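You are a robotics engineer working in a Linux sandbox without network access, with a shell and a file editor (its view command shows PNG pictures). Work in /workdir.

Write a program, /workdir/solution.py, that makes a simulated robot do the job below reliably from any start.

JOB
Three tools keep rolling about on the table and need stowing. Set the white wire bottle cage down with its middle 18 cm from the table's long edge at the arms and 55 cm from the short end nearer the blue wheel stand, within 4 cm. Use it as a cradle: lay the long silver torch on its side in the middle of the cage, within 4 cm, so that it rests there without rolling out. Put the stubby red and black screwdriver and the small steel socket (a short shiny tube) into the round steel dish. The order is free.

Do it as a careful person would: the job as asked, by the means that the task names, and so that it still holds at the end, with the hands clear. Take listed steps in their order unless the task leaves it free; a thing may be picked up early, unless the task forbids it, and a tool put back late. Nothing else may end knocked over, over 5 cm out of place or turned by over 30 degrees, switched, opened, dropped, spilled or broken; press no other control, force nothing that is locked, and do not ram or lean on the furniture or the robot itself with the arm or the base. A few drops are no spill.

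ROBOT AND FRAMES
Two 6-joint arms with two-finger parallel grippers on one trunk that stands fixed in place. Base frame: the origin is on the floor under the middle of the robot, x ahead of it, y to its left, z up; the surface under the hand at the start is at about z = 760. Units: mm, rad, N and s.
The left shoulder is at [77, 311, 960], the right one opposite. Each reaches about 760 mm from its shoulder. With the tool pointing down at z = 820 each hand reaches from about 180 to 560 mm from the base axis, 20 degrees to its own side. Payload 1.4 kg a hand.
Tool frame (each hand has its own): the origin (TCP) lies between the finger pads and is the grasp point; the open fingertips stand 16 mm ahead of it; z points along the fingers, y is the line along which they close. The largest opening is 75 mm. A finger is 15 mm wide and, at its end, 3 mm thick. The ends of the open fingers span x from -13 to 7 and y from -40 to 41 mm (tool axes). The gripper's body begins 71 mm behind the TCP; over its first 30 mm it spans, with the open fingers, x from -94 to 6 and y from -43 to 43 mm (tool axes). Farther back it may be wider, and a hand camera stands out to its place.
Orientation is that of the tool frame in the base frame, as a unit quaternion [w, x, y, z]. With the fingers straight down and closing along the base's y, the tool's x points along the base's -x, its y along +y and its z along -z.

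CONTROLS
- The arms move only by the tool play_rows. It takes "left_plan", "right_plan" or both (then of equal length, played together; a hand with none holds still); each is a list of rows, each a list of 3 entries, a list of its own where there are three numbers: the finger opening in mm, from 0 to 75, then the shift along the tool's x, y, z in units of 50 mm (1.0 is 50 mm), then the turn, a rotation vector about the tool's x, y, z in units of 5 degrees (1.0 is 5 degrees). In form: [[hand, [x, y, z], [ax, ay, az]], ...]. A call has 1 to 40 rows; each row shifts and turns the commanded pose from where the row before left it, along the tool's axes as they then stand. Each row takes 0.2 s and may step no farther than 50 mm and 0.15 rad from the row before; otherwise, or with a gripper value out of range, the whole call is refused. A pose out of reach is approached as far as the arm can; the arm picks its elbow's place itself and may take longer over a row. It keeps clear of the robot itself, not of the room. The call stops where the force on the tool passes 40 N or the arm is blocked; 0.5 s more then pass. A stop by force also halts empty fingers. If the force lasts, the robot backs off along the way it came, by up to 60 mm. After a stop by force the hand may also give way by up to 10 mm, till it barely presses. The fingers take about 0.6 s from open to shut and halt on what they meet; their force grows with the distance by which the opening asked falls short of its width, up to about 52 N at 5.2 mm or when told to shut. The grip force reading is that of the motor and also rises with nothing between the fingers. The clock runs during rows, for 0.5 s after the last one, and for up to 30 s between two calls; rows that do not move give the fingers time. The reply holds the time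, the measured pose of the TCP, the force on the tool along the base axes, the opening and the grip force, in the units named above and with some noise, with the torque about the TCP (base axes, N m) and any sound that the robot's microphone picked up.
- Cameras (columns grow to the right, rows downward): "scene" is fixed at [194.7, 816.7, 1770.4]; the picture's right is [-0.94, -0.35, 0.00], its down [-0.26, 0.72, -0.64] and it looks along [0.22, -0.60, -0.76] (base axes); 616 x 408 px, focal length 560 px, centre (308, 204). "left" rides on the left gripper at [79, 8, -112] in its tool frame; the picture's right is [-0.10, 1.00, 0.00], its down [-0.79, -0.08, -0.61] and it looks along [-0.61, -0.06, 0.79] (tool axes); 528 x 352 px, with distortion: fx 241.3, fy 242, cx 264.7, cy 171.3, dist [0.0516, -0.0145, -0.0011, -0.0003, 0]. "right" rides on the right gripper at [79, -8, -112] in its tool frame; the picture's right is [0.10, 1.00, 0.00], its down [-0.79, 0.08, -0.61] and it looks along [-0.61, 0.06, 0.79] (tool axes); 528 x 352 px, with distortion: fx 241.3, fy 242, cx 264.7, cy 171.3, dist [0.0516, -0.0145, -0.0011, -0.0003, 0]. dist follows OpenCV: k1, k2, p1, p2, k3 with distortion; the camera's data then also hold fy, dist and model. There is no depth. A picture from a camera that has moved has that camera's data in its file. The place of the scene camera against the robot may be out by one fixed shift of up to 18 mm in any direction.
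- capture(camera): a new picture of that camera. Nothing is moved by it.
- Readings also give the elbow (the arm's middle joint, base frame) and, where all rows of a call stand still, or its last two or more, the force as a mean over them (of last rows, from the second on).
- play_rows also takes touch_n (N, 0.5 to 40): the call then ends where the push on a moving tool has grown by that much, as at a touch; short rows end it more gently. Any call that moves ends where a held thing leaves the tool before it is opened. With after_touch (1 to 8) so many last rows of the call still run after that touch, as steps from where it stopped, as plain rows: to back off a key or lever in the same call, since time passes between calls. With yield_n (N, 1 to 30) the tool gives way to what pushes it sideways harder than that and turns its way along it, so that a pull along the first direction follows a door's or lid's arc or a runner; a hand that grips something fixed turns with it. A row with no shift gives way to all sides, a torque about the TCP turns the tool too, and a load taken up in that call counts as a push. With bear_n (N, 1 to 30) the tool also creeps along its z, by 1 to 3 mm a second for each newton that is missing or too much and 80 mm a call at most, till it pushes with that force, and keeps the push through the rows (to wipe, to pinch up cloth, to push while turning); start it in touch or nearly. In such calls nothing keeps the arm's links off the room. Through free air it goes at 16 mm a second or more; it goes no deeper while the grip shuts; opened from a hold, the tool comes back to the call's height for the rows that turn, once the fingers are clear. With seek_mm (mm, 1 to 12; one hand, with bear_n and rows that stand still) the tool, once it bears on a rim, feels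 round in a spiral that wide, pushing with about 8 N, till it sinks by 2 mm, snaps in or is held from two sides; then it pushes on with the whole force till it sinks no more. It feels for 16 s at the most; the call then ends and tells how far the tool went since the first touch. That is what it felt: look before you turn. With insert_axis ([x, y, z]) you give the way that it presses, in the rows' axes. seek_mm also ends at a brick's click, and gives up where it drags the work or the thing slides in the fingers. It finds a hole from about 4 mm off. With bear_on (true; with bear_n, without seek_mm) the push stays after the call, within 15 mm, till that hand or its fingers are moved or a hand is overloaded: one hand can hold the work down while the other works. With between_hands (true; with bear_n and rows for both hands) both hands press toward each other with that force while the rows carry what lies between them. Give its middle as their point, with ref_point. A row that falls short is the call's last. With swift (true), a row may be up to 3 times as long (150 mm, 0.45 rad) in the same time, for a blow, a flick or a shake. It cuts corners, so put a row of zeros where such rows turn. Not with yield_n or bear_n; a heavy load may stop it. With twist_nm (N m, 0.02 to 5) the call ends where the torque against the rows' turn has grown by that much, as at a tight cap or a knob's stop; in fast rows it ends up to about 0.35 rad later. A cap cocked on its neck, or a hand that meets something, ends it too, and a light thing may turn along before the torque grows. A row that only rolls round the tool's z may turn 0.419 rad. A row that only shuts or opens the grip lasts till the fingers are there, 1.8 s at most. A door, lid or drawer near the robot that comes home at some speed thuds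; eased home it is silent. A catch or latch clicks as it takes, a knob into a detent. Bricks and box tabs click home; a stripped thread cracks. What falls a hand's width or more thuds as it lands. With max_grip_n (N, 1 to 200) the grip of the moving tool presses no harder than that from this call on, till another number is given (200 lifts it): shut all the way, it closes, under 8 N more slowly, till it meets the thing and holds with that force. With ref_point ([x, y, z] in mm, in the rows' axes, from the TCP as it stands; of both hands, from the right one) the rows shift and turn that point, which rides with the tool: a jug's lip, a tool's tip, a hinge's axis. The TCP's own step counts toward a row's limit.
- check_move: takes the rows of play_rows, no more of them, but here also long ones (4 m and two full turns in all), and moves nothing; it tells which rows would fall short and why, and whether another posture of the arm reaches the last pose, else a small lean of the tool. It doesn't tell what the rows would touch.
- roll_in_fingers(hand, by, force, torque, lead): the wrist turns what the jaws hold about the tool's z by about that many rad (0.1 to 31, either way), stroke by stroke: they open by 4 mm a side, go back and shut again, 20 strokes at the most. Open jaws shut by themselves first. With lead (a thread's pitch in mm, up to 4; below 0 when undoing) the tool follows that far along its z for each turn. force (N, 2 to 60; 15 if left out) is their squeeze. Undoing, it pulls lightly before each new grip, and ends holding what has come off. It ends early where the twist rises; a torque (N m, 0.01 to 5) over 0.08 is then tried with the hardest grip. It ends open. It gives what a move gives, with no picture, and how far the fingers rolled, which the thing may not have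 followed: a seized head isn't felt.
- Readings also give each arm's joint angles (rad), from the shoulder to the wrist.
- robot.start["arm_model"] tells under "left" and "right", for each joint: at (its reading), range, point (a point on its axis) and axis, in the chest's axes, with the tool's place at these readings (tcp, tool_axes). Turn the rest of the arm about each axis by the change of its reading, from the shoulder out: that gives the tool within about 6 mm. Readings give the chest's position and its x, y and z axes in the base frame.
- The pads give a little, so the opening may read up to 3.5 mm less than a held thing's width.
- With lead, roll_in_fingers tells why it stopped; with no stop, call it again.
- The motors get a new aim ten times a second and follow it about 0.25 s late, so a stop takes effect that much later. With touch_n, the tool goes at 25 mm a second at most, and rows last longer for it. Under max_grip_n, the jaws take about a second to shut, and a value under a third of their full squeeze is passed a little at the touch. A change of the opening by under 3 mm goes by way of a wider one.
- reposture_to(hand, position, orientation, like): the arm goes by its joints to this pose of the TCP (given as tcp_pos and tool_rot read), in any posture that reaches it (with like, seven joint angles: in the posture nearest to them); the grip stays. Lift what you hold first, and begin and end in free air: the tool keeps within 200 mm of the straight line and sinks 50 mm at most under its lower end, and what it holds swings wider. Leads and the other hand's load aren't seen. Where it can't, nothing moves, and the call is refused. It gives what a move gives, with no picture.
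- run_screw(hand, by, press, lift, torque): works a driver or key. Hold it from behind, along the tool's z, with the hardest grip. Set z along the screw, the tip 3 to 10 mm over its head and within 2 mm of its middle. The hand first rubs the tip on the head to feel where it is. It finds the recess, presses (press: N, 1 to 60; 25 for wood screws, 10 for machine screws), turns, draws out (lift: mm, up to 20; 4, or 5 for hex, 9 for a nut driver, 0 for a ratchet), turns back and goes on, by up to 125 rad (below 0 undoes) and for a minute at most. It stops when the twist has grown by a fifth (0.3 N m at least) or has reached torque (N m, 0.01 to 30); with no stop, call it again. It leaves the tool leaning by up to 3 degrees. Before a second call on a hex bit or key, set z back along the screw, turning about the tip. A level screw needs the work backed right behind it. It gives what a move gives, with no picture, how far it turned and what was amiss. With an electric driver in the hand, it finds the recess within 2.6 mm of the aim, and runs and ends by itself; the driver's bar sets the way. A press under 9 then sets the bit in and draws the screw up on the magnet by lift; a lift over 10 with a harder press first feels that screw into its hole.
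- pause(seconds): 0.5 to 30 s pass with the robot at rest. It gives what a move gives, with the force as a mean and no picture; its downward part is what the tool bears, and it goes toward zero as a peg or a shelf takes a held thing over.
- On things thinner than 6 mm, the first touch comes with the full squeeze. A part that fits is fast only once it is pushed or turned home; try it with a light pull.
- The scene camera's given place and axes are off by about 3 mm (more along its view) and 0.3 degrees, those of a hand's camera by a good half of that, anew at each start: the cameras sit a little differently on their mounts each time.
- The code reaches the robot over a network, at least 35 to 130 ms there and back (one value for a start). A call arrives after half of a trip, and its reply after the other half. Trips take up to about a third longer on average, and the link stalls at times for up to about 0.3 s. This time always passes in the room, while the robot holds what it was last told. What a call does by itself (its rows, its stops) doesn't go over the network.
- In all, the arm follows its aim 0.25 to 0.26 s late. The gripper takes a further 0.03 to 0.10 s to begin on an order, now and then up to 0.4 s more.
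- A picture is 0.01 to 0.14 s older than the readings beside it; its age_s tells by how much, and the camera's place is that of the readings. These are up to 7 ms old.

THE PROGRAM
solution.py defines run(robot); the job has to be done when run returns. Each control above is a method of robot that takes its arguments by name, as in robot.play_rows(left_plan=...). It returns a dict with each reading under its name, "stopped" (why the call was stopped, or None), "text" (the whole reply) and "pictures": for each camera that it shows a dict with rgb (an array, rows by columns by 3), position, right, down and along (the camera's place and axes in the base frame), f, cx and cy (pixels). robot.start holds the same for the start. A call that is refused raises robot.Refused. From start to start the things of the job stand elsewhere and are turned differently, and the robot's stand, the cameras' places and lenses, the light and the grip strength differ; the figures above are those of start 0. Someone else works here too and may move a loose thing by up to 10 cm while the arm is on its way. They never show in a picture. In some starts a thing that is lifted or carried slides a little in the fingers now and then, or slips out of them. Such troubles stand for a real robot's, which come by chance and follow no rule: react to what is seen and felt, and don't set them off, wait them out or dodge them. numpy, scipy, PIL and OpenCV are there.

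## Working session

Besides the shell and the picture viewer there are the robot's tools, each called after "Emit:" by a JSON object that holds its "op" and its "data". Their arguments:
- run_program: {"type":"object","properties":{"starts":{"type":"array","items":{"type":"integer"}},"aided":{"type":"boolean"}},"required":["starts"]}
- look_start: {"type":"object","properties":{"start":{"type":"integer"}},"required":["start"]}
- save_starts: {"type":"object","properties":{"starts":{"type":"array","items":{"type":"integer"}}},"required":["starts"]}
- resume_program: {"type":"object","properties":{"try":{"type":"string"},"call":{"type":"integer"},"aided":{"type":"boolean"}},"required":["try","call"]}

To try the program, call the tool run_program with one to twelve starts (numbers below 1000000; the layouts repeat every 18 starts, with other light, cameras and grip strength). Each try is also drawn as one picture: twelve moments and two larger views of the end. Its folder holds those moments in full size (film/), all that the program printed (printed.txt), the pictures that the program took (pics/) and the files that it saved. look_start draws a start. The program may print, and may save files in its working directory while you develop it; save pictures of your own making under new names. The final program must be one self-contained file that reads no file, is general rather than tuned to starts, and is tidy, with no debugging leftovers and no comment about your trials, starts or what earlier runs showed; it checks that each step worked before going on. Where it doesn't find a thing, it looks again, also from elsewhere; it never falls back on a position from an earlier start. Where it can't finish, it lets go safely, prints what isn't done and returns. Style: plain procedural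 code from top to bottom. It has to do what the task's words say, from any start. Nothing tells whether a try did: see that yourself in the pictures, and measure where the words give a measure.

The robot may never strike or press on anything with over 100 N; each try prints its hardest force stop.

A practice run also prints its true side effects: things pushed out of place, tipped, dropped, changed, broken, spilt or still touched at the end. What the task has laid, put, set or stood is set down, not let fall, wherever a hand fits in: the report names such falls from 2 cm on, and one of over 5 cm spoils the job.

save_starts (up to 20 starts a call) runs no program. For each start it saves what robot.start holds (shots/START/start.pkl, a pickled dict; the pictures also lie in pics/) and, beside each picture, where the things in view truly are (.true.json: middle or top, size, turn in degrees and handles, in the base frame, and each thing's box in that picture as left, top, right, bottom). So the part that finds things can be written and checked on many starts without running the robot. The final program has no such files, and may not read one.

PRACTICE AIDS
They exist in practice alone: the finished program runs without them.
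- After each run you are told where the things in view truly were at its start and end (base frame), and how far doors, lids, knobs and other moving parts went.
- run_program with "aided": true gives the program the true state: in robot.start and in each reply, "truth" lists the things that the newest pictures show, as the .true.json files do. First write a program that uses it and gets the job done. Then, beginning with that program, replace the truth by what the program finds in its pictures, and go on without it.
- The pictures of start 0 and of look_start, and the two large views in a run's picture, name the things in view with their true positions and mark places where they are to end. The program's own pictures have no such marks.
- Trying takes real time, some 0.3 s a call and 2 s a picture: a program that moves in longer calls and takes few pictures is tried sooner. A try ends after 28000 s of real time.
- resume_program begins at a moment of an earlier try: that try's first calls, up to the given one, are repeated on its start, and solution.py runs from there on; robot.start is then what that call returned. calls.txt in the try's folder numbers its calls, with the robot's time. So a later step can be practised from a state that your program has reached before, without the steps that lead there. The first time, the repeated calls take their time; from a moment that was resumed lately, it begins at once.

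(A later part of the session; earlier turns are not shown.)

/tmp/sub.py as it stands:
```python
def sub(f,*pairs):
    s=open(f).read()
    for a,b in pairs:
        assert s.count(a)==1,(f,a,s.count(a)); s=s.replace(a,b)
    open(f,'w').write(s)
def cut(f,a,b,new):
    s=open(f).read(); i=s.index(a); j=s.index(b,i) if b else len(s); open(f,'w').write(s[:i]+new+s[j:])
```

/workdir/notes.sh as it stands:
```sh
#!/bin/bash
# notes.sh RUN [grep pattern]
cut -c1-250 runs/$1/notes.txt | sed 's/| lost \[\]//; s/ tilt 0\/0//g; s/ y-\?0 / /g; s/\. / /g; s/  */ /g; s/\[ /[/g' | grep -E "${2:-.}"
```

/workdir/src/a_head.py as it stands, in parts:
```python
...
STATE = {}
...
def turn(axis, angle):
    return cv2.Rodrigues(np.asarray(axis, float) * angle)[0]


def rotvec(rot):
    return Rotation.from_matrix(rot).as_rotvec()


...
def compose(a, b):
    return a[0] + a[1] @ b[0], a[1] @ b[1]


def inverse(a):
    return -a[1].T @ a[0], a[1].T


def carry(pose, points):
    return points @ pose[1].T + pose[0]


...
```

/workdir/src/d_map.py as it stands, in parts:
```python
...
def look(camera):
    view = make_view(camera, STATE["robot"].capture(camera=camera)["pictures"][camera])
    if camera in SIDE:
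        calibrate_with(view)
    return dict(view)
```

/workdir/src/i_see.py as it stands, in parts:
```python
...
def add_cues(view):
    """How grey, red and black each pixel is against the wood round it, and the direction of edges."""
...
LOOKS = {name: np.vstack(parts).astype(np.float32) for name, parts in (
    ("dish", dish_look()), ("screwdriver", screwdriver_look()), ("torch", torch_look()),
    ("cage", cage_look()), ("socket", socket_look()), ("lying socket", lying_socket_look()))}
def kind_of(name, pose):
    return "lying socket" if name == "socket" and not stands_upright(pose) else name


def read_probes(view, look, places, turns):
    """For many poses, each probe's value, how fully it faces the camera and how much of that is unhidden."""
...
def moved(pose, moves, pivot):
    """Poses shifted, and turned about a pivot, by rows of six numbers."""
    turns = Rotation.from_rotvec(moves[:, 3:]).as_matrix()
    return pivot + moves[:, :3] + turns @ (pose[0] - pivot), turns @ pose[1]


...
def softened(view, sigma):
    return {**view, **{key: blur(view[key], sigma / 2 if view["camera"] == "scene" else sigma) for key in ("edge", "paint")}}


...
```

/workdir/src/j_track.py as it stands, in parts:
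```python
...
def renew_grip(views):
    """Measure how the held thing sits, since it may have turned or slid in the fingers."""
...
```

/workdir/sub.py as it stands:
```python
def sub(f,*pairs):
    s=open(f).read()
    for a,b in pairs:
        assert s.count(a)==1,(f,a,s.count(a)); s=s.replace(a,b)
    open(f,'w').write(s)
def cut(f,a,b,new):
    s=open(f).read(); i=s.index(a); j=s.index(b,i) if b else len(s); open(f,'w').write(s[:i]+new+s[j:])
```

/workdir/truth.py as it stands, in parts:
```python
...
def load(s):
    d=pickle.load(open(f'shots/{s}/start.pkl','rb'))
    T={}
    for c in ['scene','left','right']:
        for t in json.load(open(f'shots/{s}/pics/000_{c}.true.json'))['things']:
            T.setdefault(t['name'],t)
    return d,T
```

```bash
cd /workdir; export OMP_NUM_THREADS=1; cat > t_grip.py <<'E'
"""t_grip.py name variants: in-hand fits from the planned grip (and from spoilt ones), against truth"""
from t_det import *
def load_grips(name):
    for x in pickle.load(open(f'feat/grip_{name}.pkl','rb')):
        for v in x['views']:
            v['rgb']=cv2.imdecode(v['rgb'],1); v['free'],v['clear']=[np.unpackbits(v[k])[:np.prod(v['shape'])].reshape(v['shape']).astype(np.float32) for k in ('free','clear')]
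            STATE['table']=v['table']; add_cues(v)
        yield x
def evidence(views,look,places,turns,c,ws):
    weight=look[:,13:].clip(0).sum(1); total=0
    for view,k in zip(views,(1,ws)):
        value,_,seen=read_probes(view,look,places,turns); total=total+k*((value-c*weight)*seen).sum(1)/weight.sum()
    return total
def opt(rate,pose,freedom,pivot,prior,start=None):
    chance,size=np.random.default_rng(0),len(freedom); middle,spread=np.zeros(size) if start is None else start,np.eye(size)
    for _ in range(3+2*size):
        tried=middle+np.vstack([np.zeros(size),chance.normal(size=(20*size,size))])@spread
        fits=rate(*moved(pose,tried@freedom,pivot))-prior(tried); best=np.argsort(-fits)[:4*size]; middle=tried[best[0]]
        spread=np.linalg.cholesky(0.7*np.cov(tried[best].T)+0.12*spread.T@spread).T
    return fits[best[0]],middle
def new(x,grip,c=.25,ws=1.,st=.003,ry=.04,wide=1):
    name,tool=x['name'],x['tool']; pose,axes=compose(tool,grip),tool[1].T; look=LOOKS[kind_of(name,pose)]
    play=np.array({"cage":[0.06,0.06,0.06],"socket":[0.012,0.012,0.012]}.get(name,[0.012,ry,0.012])); views=[{**v,'free':v['clear']} for v in x['views']]
    freedom=np.block([[axes*[[2.0],[1.0],[2.0]],np.zeros((3,3))],[np.zeros((3,3)),axes*play[:,None]]])
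    prior=lambda t:st*8*(np.sqrt(1+(t**2).sum(1)/4)-1)
    starts=[None]
    if wide:
        T=np.random.default_rng(0).normal(size=(900,6))*([2.5,1,2.5,3.5,5,3.5] if name=='cage' else [2.5,1,2.5,1.5,3,1.5]); soft=[softened(v,4.0) for v in views]
        starts+=list(T[np.argsort(evidence(soft,look,*moved(pose,T@freedom,tool[0]),c/2,ws)-prior(T))[-3:]])
    f,m=max([opt(lambda p,t:evidence(views,look,p,t,c,ws),pose,freedom,tool[0],prior,s) for s in starts],key=lambda r:r[0])
    p,t=moved(pose,m[None]@freedom,tool[0]); return compose(inverse(tool),(p[0],t[0]))
def old(x,grip):
    G=renew_grip.__globals__; G['tool_pose']=lambda h:x['tool']; STATE['load']=dict(name=x['name'],hand=x['hand'],grip=grip); renew_grip(x['views']); return STATE['load']['grip']
def none(x,grip): return grip
if __name__=='__main__':
    name=sys.argv[1]; VAR=sys.argv[2].split(';'); R={v:[] for v in VAR}; ids=[]; rng=np.random.default_rng(1); E0=[]
    for x in load_grips(name):
        if x['id']=='014_start10:9': continue
        a=rng.uniform(0,2*np.pi); bad=compose((7*np.array([np.cos(a),0,np.sin(a)]),turn(Y,rng.choice([-1,0,1])*0.15*(name!='socket'))),x['grip']); ids.append(x['id']); E0.append(x['e'])
        for v in VAR:
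            f=eval(v if v in('old','none') else 'lambda x,g:new(x,g,%s)'%v); row=[]
            for g in (x['grip'],bad):
                r=f(x,g); row.append(np.r_[(np.array(x['truth']['centre'])-carry(compose(x['tool'],r),{'cage':34*Z}.get(name,0*Z)))@x['tool'][1],np.degrees(rotvec(r[1]@x['grip'][1].T)[1])])
            R[v].append(row)
    bias=np.median(E0,0)*(name!='cage')
    for v in VAR:
        E=np.array(R[v]); d=np.linalg.norm(E[...,:3]-bias,axis=2)
        print('%-32s'%v,*['| med %.1f p90 %.1f top %s rot90 %.0f'%(np.median(d[:,k]),np.percentile(d[:,k],90),np.sort(d[:,k])[::-1][:3].round().astype(int),np.percentile(abs(E[:,k,3]),90)) for k in (0,1)],ids[d[:,0].argmax()])
E
V='none;old;c=.25;c=.1;c=.4;c=.25,st=.006;c=.25,ws=2'; time (python t_grip.py torch "$V" > /tmp/a.txt & python t_grip.py screwdriver "$V" > /tmp/b.txt; wait); cat /tmp/a.txt /tmp/b.txt
```

```text
none                             | med 2.1 p90 5.1 top [9 9 7] rot90 0 | med 8.9 p90 17.0 top [20 19 19] rot90 9 019_start5:36
old                              | med 2.2 p90 8.7 top [21 19 18] rot90 7 | med 2.5 p90 9.6 top [27 20 19] rot90 8 019_start104:43
c=.25                            | med 1.8 p90 3.8 top [6 5 5] rot90 2 | med 1.8 p90 3.1 top [9 8 7] rot90 3 013_start3:41
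c=.1                             | med 1.9 p90 3.8 top [8 6 5] rot90 2 | med 1.9 p90 3.4 top [9 8 7] rot90 3 019_start104:53
c=.4                             | med 1.8 p90 3.3 top [6 4 4] rot90 2 | med 1.8 p90 3.2 top [8 7 4] rot90 3 013_start3:41
c=.25,st=.006                    | med 1.8 p90 3.6 top [6 5 4] rot90 1 | med 1.9 p90 3.5 top [9 7 6] rot90 3 013_start3:41
c=.25,ws=2                       | med 1.7 p90 3.8 top [6 5 5] rot90 2 | med 1.8 p90 3.4 top [14  9  7] rot90 3 013_start3:41
none                             | med 2.5 p90 4.3 top [7 6 5] rot90 0 | med 8.5 p90 11.4 top [14 13 12] rot90 9 018_start7:10
old                              | med 2.1 p90 4.8 top [32 29 24] rot90 2 | med 4.8 p90 28.0 top [31 30 29] rot90 49 019_start104:12
c=.25                            | med 2.2 p90 4.4 top [6 5 5] rot90 1 | med 3.7 p90 6.3 top [9 9 8] rot90 5 016_start25:26
c=.1                             | med 2.3 p90 4.6 top [6 6 5] rot90 2 | med 4.0 p90 6.2 top [9 8 7] rot90 5 016_start25:26
c=.4                             | med 2.1 p90 4.3 top [6 5 5] rot90 1 | med 3.6 p90 5.9 top [10  8  7] rot90 5 016_start25:26
c=.25,st=.006                    | med 2.0 p90 4.5 top [6 5 5] rot90 1 | med 4.3 p90 6.9 top [11 10  9] rot90 6 016_start25:26
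c=.25,ws=2                       | med 2.4 p90 4.8 top [6 6 5] rot90 2 | med 3.6 p90 6.3 top [8 7 7] rot90 5 016_start25:26
real	5m6.550s
user	7m46.643s
sys	0m1.583s
```

```bash
cd /workdir; export OMP_NUM_THREADS=1; time (python t_grip.py socket 'none;old;c=.3;c=.15;c=.3,st=.0015;c=.3,st=.006;c=.3,ws=.5;c=.3,wide=0' > /tmp/a.txt & python t_grip.py cage 'none;old;c=.3;c=.1;c=.2,st=.0015' > /tmp/b.txt; wait); cat /tmp/a.txt /tmp/b.txt; ./notes.sh 014_start10 | sed -n 8,20p | cut -c1-170
```

```text
none                             | med 2.1 p90 4.0 top [9 9 8] rot90 0 | med 7.4 p90 9.8 top [15 14 11] rot90 0 019_start103:19
old                              | med 2.1 p90 4.2 top [17 11  9] rot90 1 | med 3.4 p90 7.1 top [9 8 8] rot90 5 016_start5:70
c=.3                             | med 2.0 p90 4.6 top [8 7 6] rot90 1 | med 3.4 p90 7.1 top [19 11  8] rot90 1 016_start25:45
c=.15                            | med 2.1 p90 5.2 top [8 7 6] rot90 1 | med 3.8 p90 6.5 top [19  8  8] rot90 1 016_start25:45
c=.3,st=.0015                    | med 2.3 p90 5.4 top [22  8  7] rot90 1 | med 2.8 p90 6.2 top [22  9  9] rot90 1 016_start25:45
c=.3,st=.006                     | med 1.8 p90 4.2 top [8 5 5] rot90 0 | med 4.2 p90 7.2 top [11 10  8] rot90 0 016_start25:45
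c=.3,ws=.5                       | med 1.9 p90 4.4 top [8 6 6] rot90 1 | med 3.4 p90 7.1 top [19 11  9] rot90 1 016_start25:45
c=.3,wide=0                      | med 1.9 p90 4.3 top [8 7 6] rot90 1 | med 3.5 p90 7.4 top [10  9  8] rot90 1 016_start25:45
none                             | med 6.4 p90 12.0 top [31 15 15] rot90 0 | med 11.0 p90 20.1 top [44 21 21] rot90 9 018_start0:26
old                              | med 1.7 p90 3.0 top [5 4 4] rot90 5 | med 1.9 p90 4.0 top [6 5 5] rot90 5 019_start100:24
c=.3                             | med 1.7 p90 3.6 top [33  5  4] rot90 4 | med 1.7 p90 3.8 top [37  9  5] rot90 4 018_start0:26
c=.1                             | med 1.7 p90 3.4 top [5 4 4] rot90 4 | med 1.8 p90 3.9 top [37  5  5] rot90 4 019_start100:24
c=.2,st=.0015                    | med 1.6 p90 3.4 top [5 4 4] rot90 5 | med 1.7 p90 3.8 top [7 6 5] rot90 4 019_start100:24
27 t=55 see right 0s | scre 0.75 e[2 2 -2] y-1 tilt 6/0 | torc 0.45 e[2 2 -2] tilt 3/0 
34 t=61 close_in short 1.0 [0.7 0.5 -0.4] F [-1.2, -0.4, -1.1]
40 t=64 grip screwdriver [0.7 0.8] tcp moved [-2 -0 4.] rot [2 -2 3.] e[2 0 -4] y1 tilt 4/7 gap 34.0
41 t=64 see right+scene 2s | dish 0.62 e[2 1 0] | torc 0.48 e[2 2 -2] tilt 3/0 | cage 0.44 e[2 2 0] y1 | sock 0.61 e[2 -1 0] 
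42 t=64 PLACE [462 -174 799.] lean (12, 0) open 64.0 
46 t=69 grip screwdriver [0.3 0.7] tcp moved [0 0 0.] rot [-0 0 -0.] e[7 -12 25] y7 tilt 6/44 gap 34.6
47 t=69 see right+scene 2s | dish 0.64 e[2 1 0] | torc 0.50 e[2 2 -2] tilt 3/0 | cage 0.45 e[3 2 0] y1 | sock 0.66 e[2 -1 0] 
48 t=69 PLACE [462 -174 799.] lean (12, 0) open 64.0 
62 t=82 close_in short 9.3 [1.2 2.2 8.9] F [-1.9, -1.1, 8.1]
69 t=88 see right 0s | dish 0.82 e[2 -1 0] | scre 0.79 e[3 1 -2] y1 tilt 6/22 | sock 0.61 e[2 -1 0] 
70 t=88 PICK socket right at [7 -0 1.] lean (10, 0) cost 0.1 open 48.0 
73 t=98 see right 1s | dish 0.70 e[2 -1 0] | torc 0.49 e[2 2 -2] tilt 3/0 | cage 0.45 e[3 2 0] y1 | sock 0.65 e[1 -1 0] 
79 t=102 see right 1s | cage 0.44 e[3 2 0] y1 | sock 0.61 e[1 0 0] MOVED 86 [460 -292 774.] 
real	6m15.183s
user	8m12.128s
sys	0m5.223s
```

```bash
cd /workdir; export OMP_NUM_THREADS=1; python - <<'E'
from sub import *
sub('t_grip.py',("prior=lambda t:st*8*(np.sqrt(1+(t**2).sum(1)/4)-1)","prior=lambda t:st*8*(np.sqrt(1+(t[:,:3]**2).sum(1)/4)-1)+lr*np.log(1+(t[:,3:]**2).sum(1)/4)"),
("ry=.04,wide=1","ry=.04,wide=1,lr=.012,n=900"),("size=(900,6))*([2.5,1,2.5,3.5,5,3.5] if name=='cage' else [2.5,1,2.5,1.5,3,1.5])","size=(n,6))*[2.5,1,2.5,3.5,5 if name in('cage','socket') else 10,3.5]"),
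("        if x['id']=='014_start10:9': continue\n",""),("ids[d[:,0].argmax()])","ids[d[:,0].argmax()],ids[d[:,1].argmax()])"))
E
V='c=.2;c=.3,n=1500;c=.2,lr=.02'; time ( (python t_grip.py socket "c=.2;c=.3,st=.004"; python t_grip.py screwdriver "$V") > /tmp/a.txt & (python t_grip.py cage 'c=.2;c=.3'; python t_grip.py torch "$V") > /tmp/b.txt; wait); cat /tmp/a.txt /tmp/b.txt
```

```text
c=.2                             | med 2.0 p90 4.2 top [8 7 6] rot90 1 | med 3.7 p90 7.0 top [19 10  8] rot90 1 016_start25:45 016_start25:45
c=.3,st=.004                     | med 1.9 p90 3.9 top [8 6 5] rot90 1 | med 3.8 p90 7.4 top [10  9  8] rot90 1 016_start25:45 014_start8:16
c=.2                             | med 2.1 p90 4.4 top [20  6  5] rot90 2 | med 4.2 p90 6.3 top [8 7 7] rot90 4 014_start10:9 019_start101:15
c=.3,n=1500                      | med 2.1 p90 4.4 top [23  6  5] rot90 2 | med 4.1 p90 6.1 top [7 6 6] rot90 3 014_start10:9 019_start101:13
c=.2,lr=.02                      | med 2.1 p90 4.4 top [41  6  5] rot90 1 | med 4.2 p90 6.5 top [39 10  7] rot90 5 014_start10:9 014_start10:9
c=.2                             | med 1.7 p90 3.3 top [5 4 4] rot90 5 | med 1.8 p90 3.9 top [5 5 5] rot90 4 019_start100:24 019_start100:24
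c=.3                             | med 1.7 p90 3.2 top [5 4 4] rot90 5 | med 1.8 p90 3.8 top [10  6  5] rot90 4 019_start100:24 018_start0:24
c=.2                             | med 1.9 p90 4.0 top [8 7 6] rot90 2 | med 2.0 p90 4.2 top [12 11  7] rot90 4 019_start104:37 019_start104:53
c=.3,n=1500                      | med 1.8 p90 3.8 top [7 7 6] rot90 2 | med 2.0 p90 4.1 top [12 11  7] rot90 4 019_start104:37 019_start104:53
c=.2,lr=.02                      | med 1.8 p90 3.7 top [7 6 5] rot90 2 | med 2.0 p90 3.7 top [12  7  6] rot90 3 019_start104:53 019_start104:53
real	5m31.600s
user	7m36.594s
sys	0m5.060s
```

```bash
cd /workdir && ls && wc -l src/*.py && cat src/a_head.py src/b_cam.py src/e_body.py
```

```text
ba.py
build.sh
calls.py
cam0.py
data
dev.py
devsrc
ex1.py
ex2.py
ex_common.py
feat
fitcage.py
fitoff.py
groups.py
k0.py
lib0.py
mkdata.py
mkgrip.py
montage.py
notes.sh
pics
pics.py
q.py
runs
shots
show.py
solution.py
src
start0
sub.py
t.py
t_aim.py
t_aim2.py
t_at.py
t_avg.py
t_beam.py
t_beam2.py
t_beam3.py
t_cagefit.py
t_corner.py
t_corner2.py
t_cover.py
t_crop.py
t_cue.py
t_det.py
t_dry.py
t_end.py
t_feat.py
t_gauge.py
t_grip.py
t_lag.py
t_learn.py
t_lie.py
t_map.py
t_neg.py
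t_plan.py
t_stand.py
t_stat.py
t_sum.py
t_table.py
t_tune.py
t_w.py
t_worst.py
t_zoom.py
truth.py
v
vol.py
  103 src/a_head.py
   60 src/b_cam.py
   72 src/c_table.py
  230 src/d_map.py
   84 src/e_body.py
  102 src/f_shapes.py
  272 src/g_plan.py
  180 src/h_move.py
  229 src/i_see.py
  150 src/j_track.py
  330 src/k_jobs.py
 1812 total
"""Stow three tools: the torch in the bottle cage, the screwdriver and the socket in the dish.

Lengths are in mm and angles in rad, in the robot's base frame unless said otherwise.
A pose is a pair (position, rotation matrix).
"""
import cv2
import numpy as np
from scipy.interpolate import CubicSpline
from scipy.ndimage import map_coordinates
from scipy.optimize import minimize
from scipy.spatial import cKDTree
from scipy.spatial.transform import Rotation

X, Y, Z = np.eye(3)
TABLE_Z = 760.0
GOAL_FROM_END, GOAL_FROM_EDGE = 550.0, 180.0

STATE = {}


# ---------------------------------------------------------------- kinematics

SIDE = {"left": 1.0, "right": -1.0}
DOWN = np.diag([-1.0, 1.0, -1.0])
UPPER_ARM, FOREARM, FOREARM_BEND, WRIST_LINK = 264.0, np.hypot(245, 60), np.arctan2(60, 245), 74.0
WRIST_TO_TCP = np.array([44.0, 0.0, 166.3])
JOINT_LOW = np.array([-2.583, -1.535, 0.035, -1.535, 0.035, -2.059])
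JOINT_HIGH = np.array([3.019, 2.059, 3.054, 1.535, 3.106, 2.059])
READ_ROOT = {hand: (np.array([60.0, 300.0 * side, 960.0]), np.eye(3)) for hand, side in SIDE.items()}
TRUE_ROOT = dict(READ_ROOT)


def turn(axis, angle):
    return cv2.Rodrigues(np.asarray(axis, float) * angle)[0]


def rotvec(rot):
    return Rotation.from_matrix(rot).as_rotvec()


def unit(v):
    return v / np.linalg.norm(v)


def heading(v):
    return np.arctan2(v[1], v[0])


def compose(a, b):
    return a[0] + a[1] @ b[0], a[1] @ b[1]


def inverse(a):
    return -a[1].T @ a[0], a[1].T


def carry(pose, points):
    return points @ pose[1].T + pose[0]


def shifted(pose, shift):
    return pose[0] + shift, pose[1]


def lying(x, y, yaw):
    return np.array([x, y, TABLE_Z]), turn(Z, yaw)


def arm_points(hand, q, root=None):
    """Shoulder, elbow, end of the forearm and wrist centre."""
    fore, pitch = q[1] + q[2] - FOREARM_BEND, q[1] + q[2] + q[3] - np.pi
    links = np.array([[20.0, 0, 0],
                      [UPPER_ARM * np.sin(q[1]), 0, UPPER_ARM * np.cos(q[1])],
                      [FOREARM * np.sin(fore), 0, FOREARM * np.cos(fore)],
                      [-WRIST_LINK * np.sin(pitch), 0, -WRIST_LINK * np.cos(pitch)]])
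    return carry(root or TRUE_ROOT[hand], np.cumsum(links, axis=0) @ turn(Z, SIDE[hand] * q[0]))


def forward(hand, q, root=None):
    s, root = SIDE[hand], root or TRUE_ROOT[hand]
    rot = (root[1] @ turn(Z, -s * q[0]) @ turn(Y, q[1] + q[2] + q[3] - np.pi)
           @ turn(X, s * (q[4] - np.pi / 2)) @ turn(Z, s * q[5]) @ DOWN)
    return arm_points(hand, q, root)[-1] + rot @ WRIST_TO_TCP, rot


def solve_joints(hand, pose, root=None):
    """Joint angles for a tool pose, whatever their limits; None beyond the arm's length."""
    s, pose = SIDE[hand], compose(inverse(root or TRUE_ROOT[hand]), pose)
    wrist = pose[0] - pose[1] @ WRIST_TO_TCP
    yaw = heading(wrist)
    m = turn(Z, -yaw) @ pose[1] @ DOWN
    pitch = np.arctan2(m[0, 2], m[2, 2])
    out = np.hypot(wrist[0], wrist[1]) - 20 + WRIST_LINK * np.sin(pitch)
    up = wrist[2] + WRIST_LINK * np.cos(pitch)
    cosine = (out ** 2 + up ** 2 - UPPER_ARM ** 2 - FOREARM ** 2) / (2 * UPPER_ARM * FOREARM)
    if abs(cosine) > 1:
        return None
    bend = np.arccos(cosine)
    shoulder = np.arctan2(out, up) - np.arctan2(FOREARM * np.sin(bend), UPPER_ARM + FOREARM * cosine)
    elbow = bend + FOREARM_BEND
    return np.array([-s * yaw, shoulder, elbow, pitch + np.pi - shoulder - elbow,
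                     np.pi / 2 - s * np.arcsin(np.clip(m[1, 2], -1, 1)), s * np.arctan2(m[1, 0], m[1, 1])])


# ---------------------------------------------------------------- pictures

def lens(picture):
    matrix = np.array([[picture["f"], 0, picture["cx"]],
                       [0, picture.get("fy", picture["f"]), picture["cy"]], [0, 0, 1.0]])
    return {"matrix": matrix, "dist": np.array(picture.get("dist", np.zeros(5)), float),
            "shape": np.shape(picture["rgb"])[:2]}


def project(view, points):
    return pixels_of(view, (points - view["pose"][0]) @ view["pose"][1])


def pixels_of(view, local):
    """Pixels of points in the camera's axes; those behind or far beside it land outside the picture."""
    depth = np.maximum(local[..., 2], 1e-3)
    x, y = np.clip(local[..., 0] / depth, -1.6, 1.6), np.clip(local[..., 1] / depth, -1.6, 1.6)
    k1, k2, p1, p2, k3 = view["dist"].tolist()
    r2 = x * x + y * y
    gain = 1 + r2 * (k1 + r2 * (k2 + r2 * k3))
    u = x * gain + 2 * p1 * x * y + p2 * (r2 + 2 * x * x)
    v = y * gain + 2 * p2 * x * y + p1 * (r2 + 2 * y * y)
    (fx, _, cx), (_, fy, cy), _ = view["matrix"].tolist()
    return np.stack([fx * u + cx, fy * v + cy], -1)


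def rays(view, pixels):
    flat = cv2.undistortPoints(np.asarray(pixels, float).reshape(-1, 1, 2), view["matrix"], view["dist"])
    return np.c_[flat.reshape(-1, 2), np.ones(len(flat))]


def on_table(pose, local_rays):
    """Where rays from a camera at this pose meet the plane of the table top."""
    d = local_rays @ pose[1].T
    return pose[0][:2] + d[:, :2] * ((TABLE_Z - pose[0][2]) / np.minimum(d[:, 2], -1e-3))[:, None]


def is_steep(view, points):
    """Whether the camera looks down on points steeply enough to make much of them."""
    sight = view["pose"][0] - points
    return 3.2 * sight[..., 2] > np.linalg.norm(sight, axis=-1)


def level_grid(corner, size, step, z=TABLE_Z):
    xs, ys = corner[0] + step * np.arange(size[0]), corner[1] + step * np.arange(size[1])
    return np.stack(np.broadcast_arrays(xs[None, :], ys[:, None], z), -1)


def sample(image, pixels):
    return cv2.remap(image, pixels.astype(np.float32), None, cv2.INTER_LINEAR)


def blur(image, sigma):
    return cv2.GaussianBlur(image, (0, 0), sigma)


def disc(radius):
    return cv2.getStructuringElement(cv2.MORPH_ELLIPSE, (2 * radius + 1, 2 * radius + 1))


# ---------------------------------------------------------------- the robot's body

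FINGER_Z = np.array([-71.0, -53.0, -45.0, -36.0, -25.0, -12.0, 0.0, 16.0])
FINGER_BACK = np.array([-94.0, -94.0, -94.0, -64.0, -46.0, -32.0, -20.0, -7.0])
FINGER_THICK = np.array([25.0, 23.5, 20.0, 16.5, 12.0, 6.8, 4.8, 3.0])
FINGER_FRONT = 7.0
PALM = np.array([[-94.0, -46.0, -101.0], [7.0, 46.0, -58.0]])
MOTOR = np.array([[-78.0, -34.0, -215.0], [-10.0, 34.0, -101.0]])
CAMERA_ARM = np.array([[-10.0, -24.0, -146.0], [106.0, 24.0, -104.0]])
BEAM = np.array([[-82.0, -434.0, 792.0], [165.0, 434.0, 858.0]])
MAST = np.array([[-95.0, -45.0, 0.0], [0.0, 45.0, 2000.0]])
ARM_FEET = [np.array([[15.0, y - 45, 858.0], [105.0, y + 45, 1000.0]]) for y in (300, -300)]


def read_pose(hand):
    reading = STATE["reading"]
    return (np.array(reading[hand + "_tcp_pos"], float),
            Rotation.from_quat(np.roll(reading[hand + "_tool_rot"], -1)).as_matrix())


def read_joints(hand):
    return np.delete(STATE["reading"][hand + "_joint angles"], 2)


def true_joints(hand):
    return read_joints(hand) + STATE["offset"][hand] + sag(read_joints(hand))


def as_read(hand, q):
    return q - STATE["offset"][hand] - sag(q)


def tool_pose(hand):
    return forward(hand, true_joints(hand))


def finger_gap(hand):
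    return STATE["reading"][hand + "_finger_gap"]


def box_corners(box):
    return np.array([[x, y, z] for x in box[:, 0] for y in box[:, 1] for z in box[:, 2]])


def box_distance(points, box):
    beyond = np.maximum(box[0] - points, points - box[1])
    return np.linalg.norm(np.maximum(beyond, 0), axis=-1) + np.minimum(beyond.max(-1), 0)


def behind_beam(hand, tool, points):
    """Which points the beam that carries the arms hides from a hand's camera."""
    eye = carry(tool, STATE["mount"][hand][0])
    return box_distance(np.linspace(eye, points, 40), BEAM).min(0) < 8


def hand_solids(opening):
    """Corner points of the two fingers, the palm, the motor and the camera, in tool axes."""
    front, inner = np.full(len(FINGER_Z), FINGER_FRONT), np.full(len(FINGER_Z), opening / 2)
    finger = np.vstack([np.c_[x, y, FINGER_Z] for x in (front, FINGER_BACK) for y in (inner, inner + FINGER_THICK)])
    return [finger, finger * [1, -1, 1], box_corners(PALM), box_corners(MOTOR), box_corners(CAMERA_ARM)]


def arm_solids(hand, q):
    joints, cube = arm_points(hand, q), box_corners(np.array([[-42.0] * 3, [42.0] * 3]))
    return [np.vstack([a + cube, b + cube]) for a, b in zip(joints, joints[1:])]


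def arm_balls(hand, q):
    """The arm's links as rows of (x, y, z, radius)."""
    joints = arm_points(hand, q)
    points = np.vstack([np.linspace(a, b, 5) for a, b in zip(joints, joints[1:])])
    return np.c_[points, np.full(len(points), 52.0)]


def hand_distance(points, opening):
    """Distance of points, in tool axes, from the hand."""
    x, y, z = points[:, 0], np.abs(points[:, 1]) - opening / 2, points[:, 2]
    beyond = np.c_[np.maximum(x - FINGER_FRONT, 0.7 * (np.interp(z, FINGER_Z, FINGER_BACK) - x)),
                   np.maximum(-y, 0.93 * (y - np.interp(z, FINGER_Z, FINGER_THICK))),
                   np.maximum(z - FINGER_Z[-1], FINGER_Z[0] - z)]
    finger = np.linalg.norm(np.maximum(beyond, 0), axis=1) + np.minimum(beyond.max(1), 0)
    return np.min([finger] + [box_distance(points, box) for box in (PALM, MOTOR, CAMERA_ARM)], axis=0)
```

```bash
cd /workdir && cat src/j_track.py t_grip.py
```

```text
# ---------------------------------------------------------------- keeping track of the things

NEW_FIT = {"dish": 0.53, "screwdriver": 0.49, "torch": 0.4, "cage": 0.25, "socket": 0.44}
KNOWN_FIT = {"dish": 0.42, "screwdriver": 0.45, "torch": 0.32, "cage": 0.16, "socket": 0.3}
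SEARCH_STEP = {"dish": 5.0, "screwdriver": 7.0, "torch": 8.0, "cage": 7.0, "socket": 3.5}
WORK_ZONE = np.array([[100.0, 0.0], [1200.0, 340.0]])
NEARBY = 135.0
LOOKOUT = np.array([0.0, -0.15, 1.45, 0.9, np.pi / 2, 0.0])


def share_in_view(view, name, pose):
    return joint_fit([view], name, pose[0][None], pose[1][None])[1][0]


def work_spots(step):
    grid = np.stack(np.meshgrid(*[np.arange(low, high, step) for low, high in WORK_ZONE.T]), -1).reshape(-1, 2)
    return table_point(grid[:, :1], grid[:, 1:])


def sightings(view, name, middle, radius):
    """Fits of a thing within a radius, in each way that it may rest."""
    spots = work_spots(SEARCH_STEP[name])
    spots = spots[np.linalg.norm(spots - middle[:2], axis=1) < radius]
    return [(score - 0.03 * (name == "cage" and rest > 0), share, pose) for rest in range(len(RESTS[name]))
            for score, share, pose in search(view, name, spots, rest)]


def track(view, name, everywhere):
    """Look for a thing in a view, where it was and round about; tells whether it is seen.
    A thing is trusted as far as it has fitted so far, and only a better fit elsewhere overrules that."""
    known, trust = STATE["things"].get(name), STATE["trust"].get(name, 0.0)
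    expected, bar, seen = share_in_view(view, name, known) if known else 0.0, NEW_FIT[name], False
    if expected > 0.33:
        score, share, pose = refine([view], name, known, sliding(name, known, 3.0 if trust else 5.0), known[0], 0.006)
        if score > KNOWN_FIT[name] * (0.8 if floor_at(name, known[0]) else 1.0):
            detail = view["matrix"][0, 0] / np.linalg.norm(known[0] - view["pose"][0])
            STATE["things"][name] = between(known, pose, min(0.8 * share * detail ** 2, 1.0) if trust else 1.0)
            STATE["trust"][name] = ((trust or score) + score) / 2
            bar, seen = max(bar, score + 0.08), True
    if expected < 0.5:
        bar = max(bar, trust + 0.05)
    if everywhere or expected > 0.5 or not (trust or seen):
        radius = np.inf if everywhere or not (trust or seen) else NEARBY
        for score, share, pose in sightings(view, name, known[0] if known else Z, radius):
            if score > bar and share > 0.85 - 0.25 * (score > bar + 0.1 and view["camera"] != "scene"):
                STATE["things"][name], STATE["trust"][name], bar, seen = pose, score, score, True
    return seen


def renew_grip(views):
    """Measure how the held thing sits, since it may have turned or slid in the fingers."""
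    load = STATE["load"]
    name, tool = load["name"], tool_pose(load["hand"])
    pose, axes = compose(tool, load["grip"]), tool[1].T
    play = np.array({"cage": [0.06, 0.06, 0.06], "socket": [0.012, 0.012, 0.012]}.get(name, [0.012, 0.06, 0.012]))
    views = [{**view, "free": view["clear"]} for view in views]
    freedom = np.block([[axes * [[2.0], [1.0], [2.0]], np.zeros((3, 3))], [np.zeros((3, 3)), axes * play[:, None]]])
    moves = np.random.default_rng(0).normal(size=(900, 6)) * [2.5, 1, 2.5, 3.5, 5, 3.5] @ freedom
    places, turns = moved(pose, moves, tool[0])
    best = joint_fit([softened(view, 4.0) for view in views], name, places, turns)[0].argsort()[-4:]
    fits = [refine(views, name, start, freedom, tool[0], 0.004) for start in [pose, *zip(places[best], turns[best])]]
    score, share, pose = max(fits, key=lambda found: found[0] - 0.12 * pose_gap(found[2], pose)[1] - 0.02 * (found is not fits[0]))
    if score > KNOWN_FIT[name] and share > 0.25:
        load["grip"] = compose(inverse(tool), pose)
    return score, share


def observe(*cameras, everywhere=False):
    """Take pictures and renew what is known of the things; tells which of them were seen."""
    views, load, seen = [look(camera) for camera in cameras], STATE["load"], []
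    for view in views:
        add_cues(view)
    if load and len(views) > 1:
        renew_grip(views)
    for view in views:
        view["free"] = view["clear"] * masked(view, load_solids())
        for name in THINGS:
            if not (load and load["name"] == name) and track(view, name, everywhere):
                seen.append(name)
                if name in PROFILE:
                    view["free"] = view["free"] * masked(view, slices(name, STATE["things"][name]))
    return seen


def inspect(points, everywhere=False, **wishes):
    """Look at some points with a hand camera; tells which things were seen."""
    hand, q = vantage(points, **wishes)
    park(other(hand))
    travel(hand, q, STATE["load"])
    return observe(hand, everywhere=everywhere)


def patch_of_table(place, radius):
    return np.r_[place[:2], TABLE_Z + 15] + np.vstack([circle(radius, 12), circle(radius / 2, 6)])


def go_to_lookout(hand, swing):
    """Raise a hand so that its camera looks far over the table."""
    park(other(hand))
    travel(hand, LOOKOUT - SIDE[hand] * (heading(STATE["table"][2]) / 2 + swing) * np.eye(6)[0])


def find_table():
    """The table's corner at the short end nearer the blue wheel stand, or None. An end is surely
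    that one if the table is seen to run on for more than twice its distance from the stand."""
    corners, stand = find_corners(STATE["views"][0]), None
    for hand, swing in (("left", 0.0), ("right", 0.0), ("left", 0.9), ("right", -0.9)):
        attempt(lambda: go_to_lookout(hand, swing))
        view = look(hand)
        corners += find_corners(look("scene")) + find_corners(view)
        stand = find_stand(view) if stand is None else stand
        for corner, length in corners:
            if stand is not None and (stand - corner[0]) @ corner[1] < length / 2:
                return corner
    return max(corners, key=lambda found: found[1])[0] if corners else None


def well_shown(view, points):
    free = sample(cv2.erode(view["free"], disc(6)), project(view, points)[None])[0] > 0.5
    return free & is_steep(view, points) & (np.linalg.norm(points - view["pose"][0], axis=1) < 480)


def patches_to_search(last):
    """Round a thing's last place first, then always where it is likeliest to have been missed so far."""
    spots = np.insert(work_spots(20.0), 2, TABLE_Z + 15, axis=1)
    stretch = np.min([np.linalg.norm(spots - root[0], axis=1) for root in READ_ROOT.values()], axis=0)
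    spots = spots[(stretch < 800) & (spots[:, 0] > BEAM[1, 0])]
    apart = np.linalg.norm(spots[:, :2] - (last[0][:2] if last else table_point(700, 130)), axis=1)
    first_view = len(STATE["views"]) if last else 1
    if last:
        yield from (patch_of_table(last[0], radius) for radius in (70, 130))
    chance, neighbours = np.exp(-apart / 130), np.linalg.norm(spots - spots[:, None], axis=2) < 110
    for _ in range(10):
        left = chance * 0.2 ** np.sum([well_shown(view, spots) for view in STATE["views"][first_view:]], axis=0)
        near = neighbours[(neighbours @ left).argmax()]
        chance[near] *= 0.6
        yield np.random.default_rng(0).choice(spots[near], 24, p=left[near] / left[near].sum())


def find(name):
    """Look for a thing till it is seen, each time from a new side."""
    shun = []
    for patch in patches_to_search(STATE["things"].get(name)):
        attempt(lambda: inspect(patch, shun=shun, distances=(260.0, 320.0, 400.0)))
        if STATE["trust"].get(name) or name in observe("scene"):
            return
        shun.append(STATE["views"][-1]["pose"][0])
    raise Mishap(f"the {name} is nowhere to be seen")
"""t_grip.py name variants: in-hand fits from the planned grip (and from spoilt ones), against truth"""
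from t_det import *
def load_grips(name):
    for x in pickle.load(open(f'feat/grip_{name}.pkl','rb')):
        for v in x['views']:
            v['rgb']=cv2.imdecode(v['rgb'],1); v['free'],v['clear']=[np.unpackbits(v[k])[:np.prod(v['shape'])].reshape(v['shape']).astype(np.float32) for k in ('free','clear')]
            STATE['table']=v['table']; add_cues(v)
        yield x
def evidence(views,look,places,turns,c,ws):
    weight=look[:,13:].clip(0).sum(1); total=0
    for view,k in zip(views,(1,ws)):
        value,_,seen=read_probes(view,look,places,turns); total=total+k*((value-c*weight)*seen).sum(1)/weight.sum()
    return total
def opt(rate,pose,freedom,pivot,prior,start=None):
    chance,size=np.random.default_rng(0),len(freedom); middle,spread=np.zeros(size) if start is None else start,np.eye(size)
    for _ in range(3+2*size):
        tried=middle+np.vstack([np.zeros(size),chance.normal(size=(20*size,size))])@spread
        fits=rate(*moved(pose,tried@freedom,pivot))-prior(tried); best=np.argsort(-fits)[:4*size]; middle=tried[best[0]]
        spread=np.linalg.cholesky(0.7*np.cov(tried[best].T)+0.12*spread.T@spread).T
    return fits[best[0]],middle
def new(x,grip,c=.25,ws=1.,st=.003,ry=.04,wide=1,lr=.012,n=900):
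    name,tool=x['name'],x['tool']; pose,axes=compose(tool,grip),tool[1].T; look=LOOKS[kind_of(name,pose)]
    play=np.array({"cage":[0.06,0.06,0.06],"socket":[0.012,0.012,0.012]}.get(name,[0.012,ry,0.012])); views=[{**v,'free':v['clear']} for v in x['views']]
    freedom=np.block([[axes*[[2.0],[1.0],[2.0]],np.zeros((3,3))],[np.zeros((3,3)),axes*play[:,None]]])
    prior=lambda t:st*8*(np.sqrt(1+(t[:,:3]**2).sum(1)/4)-1)+lr*np.log(1+(t[:,3:]**2).sum(1)/4)
    starts=[None]
    if wide:
        T=np.random.default_rng(0).normal(size=(n,6))*[2.5,1,2.5,3.5,5 if name in('cage','socket') else 10,3.5]; soft=[softened(v,4.0) for v in views]
        starts+=list(T[np.argsort(evidence(soft,look,*moved(pose,T@freedom,tool[0]),c/2,ws)-prior(T))[-3:]])
    f,m=max([opt(lambda p,t:evidence(views,look,p,t,c,ws),pose,freedom,tool[0],prior,s) for s in starts],key=lambda r:r[0])
    p,t=moved(pose,m[None]@freedom,tool[0]); return compose(inverse(tool),(p[0],t[0]))
def old(x,grip):
    G=renew_grip.__globals__; G['tool_pose']=lambda h:x['tool']; STATE['load']=dict(name=x['name'],hand=x['hand'],grip=grip); renew_grip(x['views']); return STATE['load']['grip']
def none(x,grip): return grip
if __name__=='__main__':
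    name=sys.argv[1]; VAR=sys.argv[2].split(';'); R={v:[] for v in VAR}; ids=[]; rng=np.random.default_rng(1); E0=[]
    for x in load_grips(name):
        a=rng.uniform(0,2*np.pi); bad=compose((7*np.array([np.cos(a),0,np.sin(a)]),turn(Y,rng.choice([-1,0,1])*0.15*(name!='socket'))),x['grip']); ids.append(x['id']); E0.append(x['e'])
        for v in VAR:
            f=eval(v if v in('old','none') else 'lambda x,g:new(x,g,%s)'%v); row=[]
            for g in (x['grip'],bad):
                r=f(x,g); row.append(np.r_[(np.array(x['truth']['centre'])-carry(compose(x['tool'],r),{'cage':34*Z}.get(name,0*Z)))@x['tool'][1],np.degrees(rotvec(r[1]@x['grip'][1].T)[1])])
            R[v].append(row)
    bias=np.median(E0,0)*(name!='cage')
    for v in VAR:
        E=np.array(R[v]); d=np.linalg.norm(E[...,:3]-bias,axis=2)
        print('%-32s'%v,*['| med %.1f p90 %.1f top %s rot90 %.0f'%(np.median(d[:,k]),np.percentile(d[:,k],90),np.sort(d[:,k])[::-1][:3].round().astype(int),np.percentile(abs(E[:,k,3]),90)) for k in (0,1)],ids[d[:,0].argmax()],ids[d[:,1].argmax()])
```

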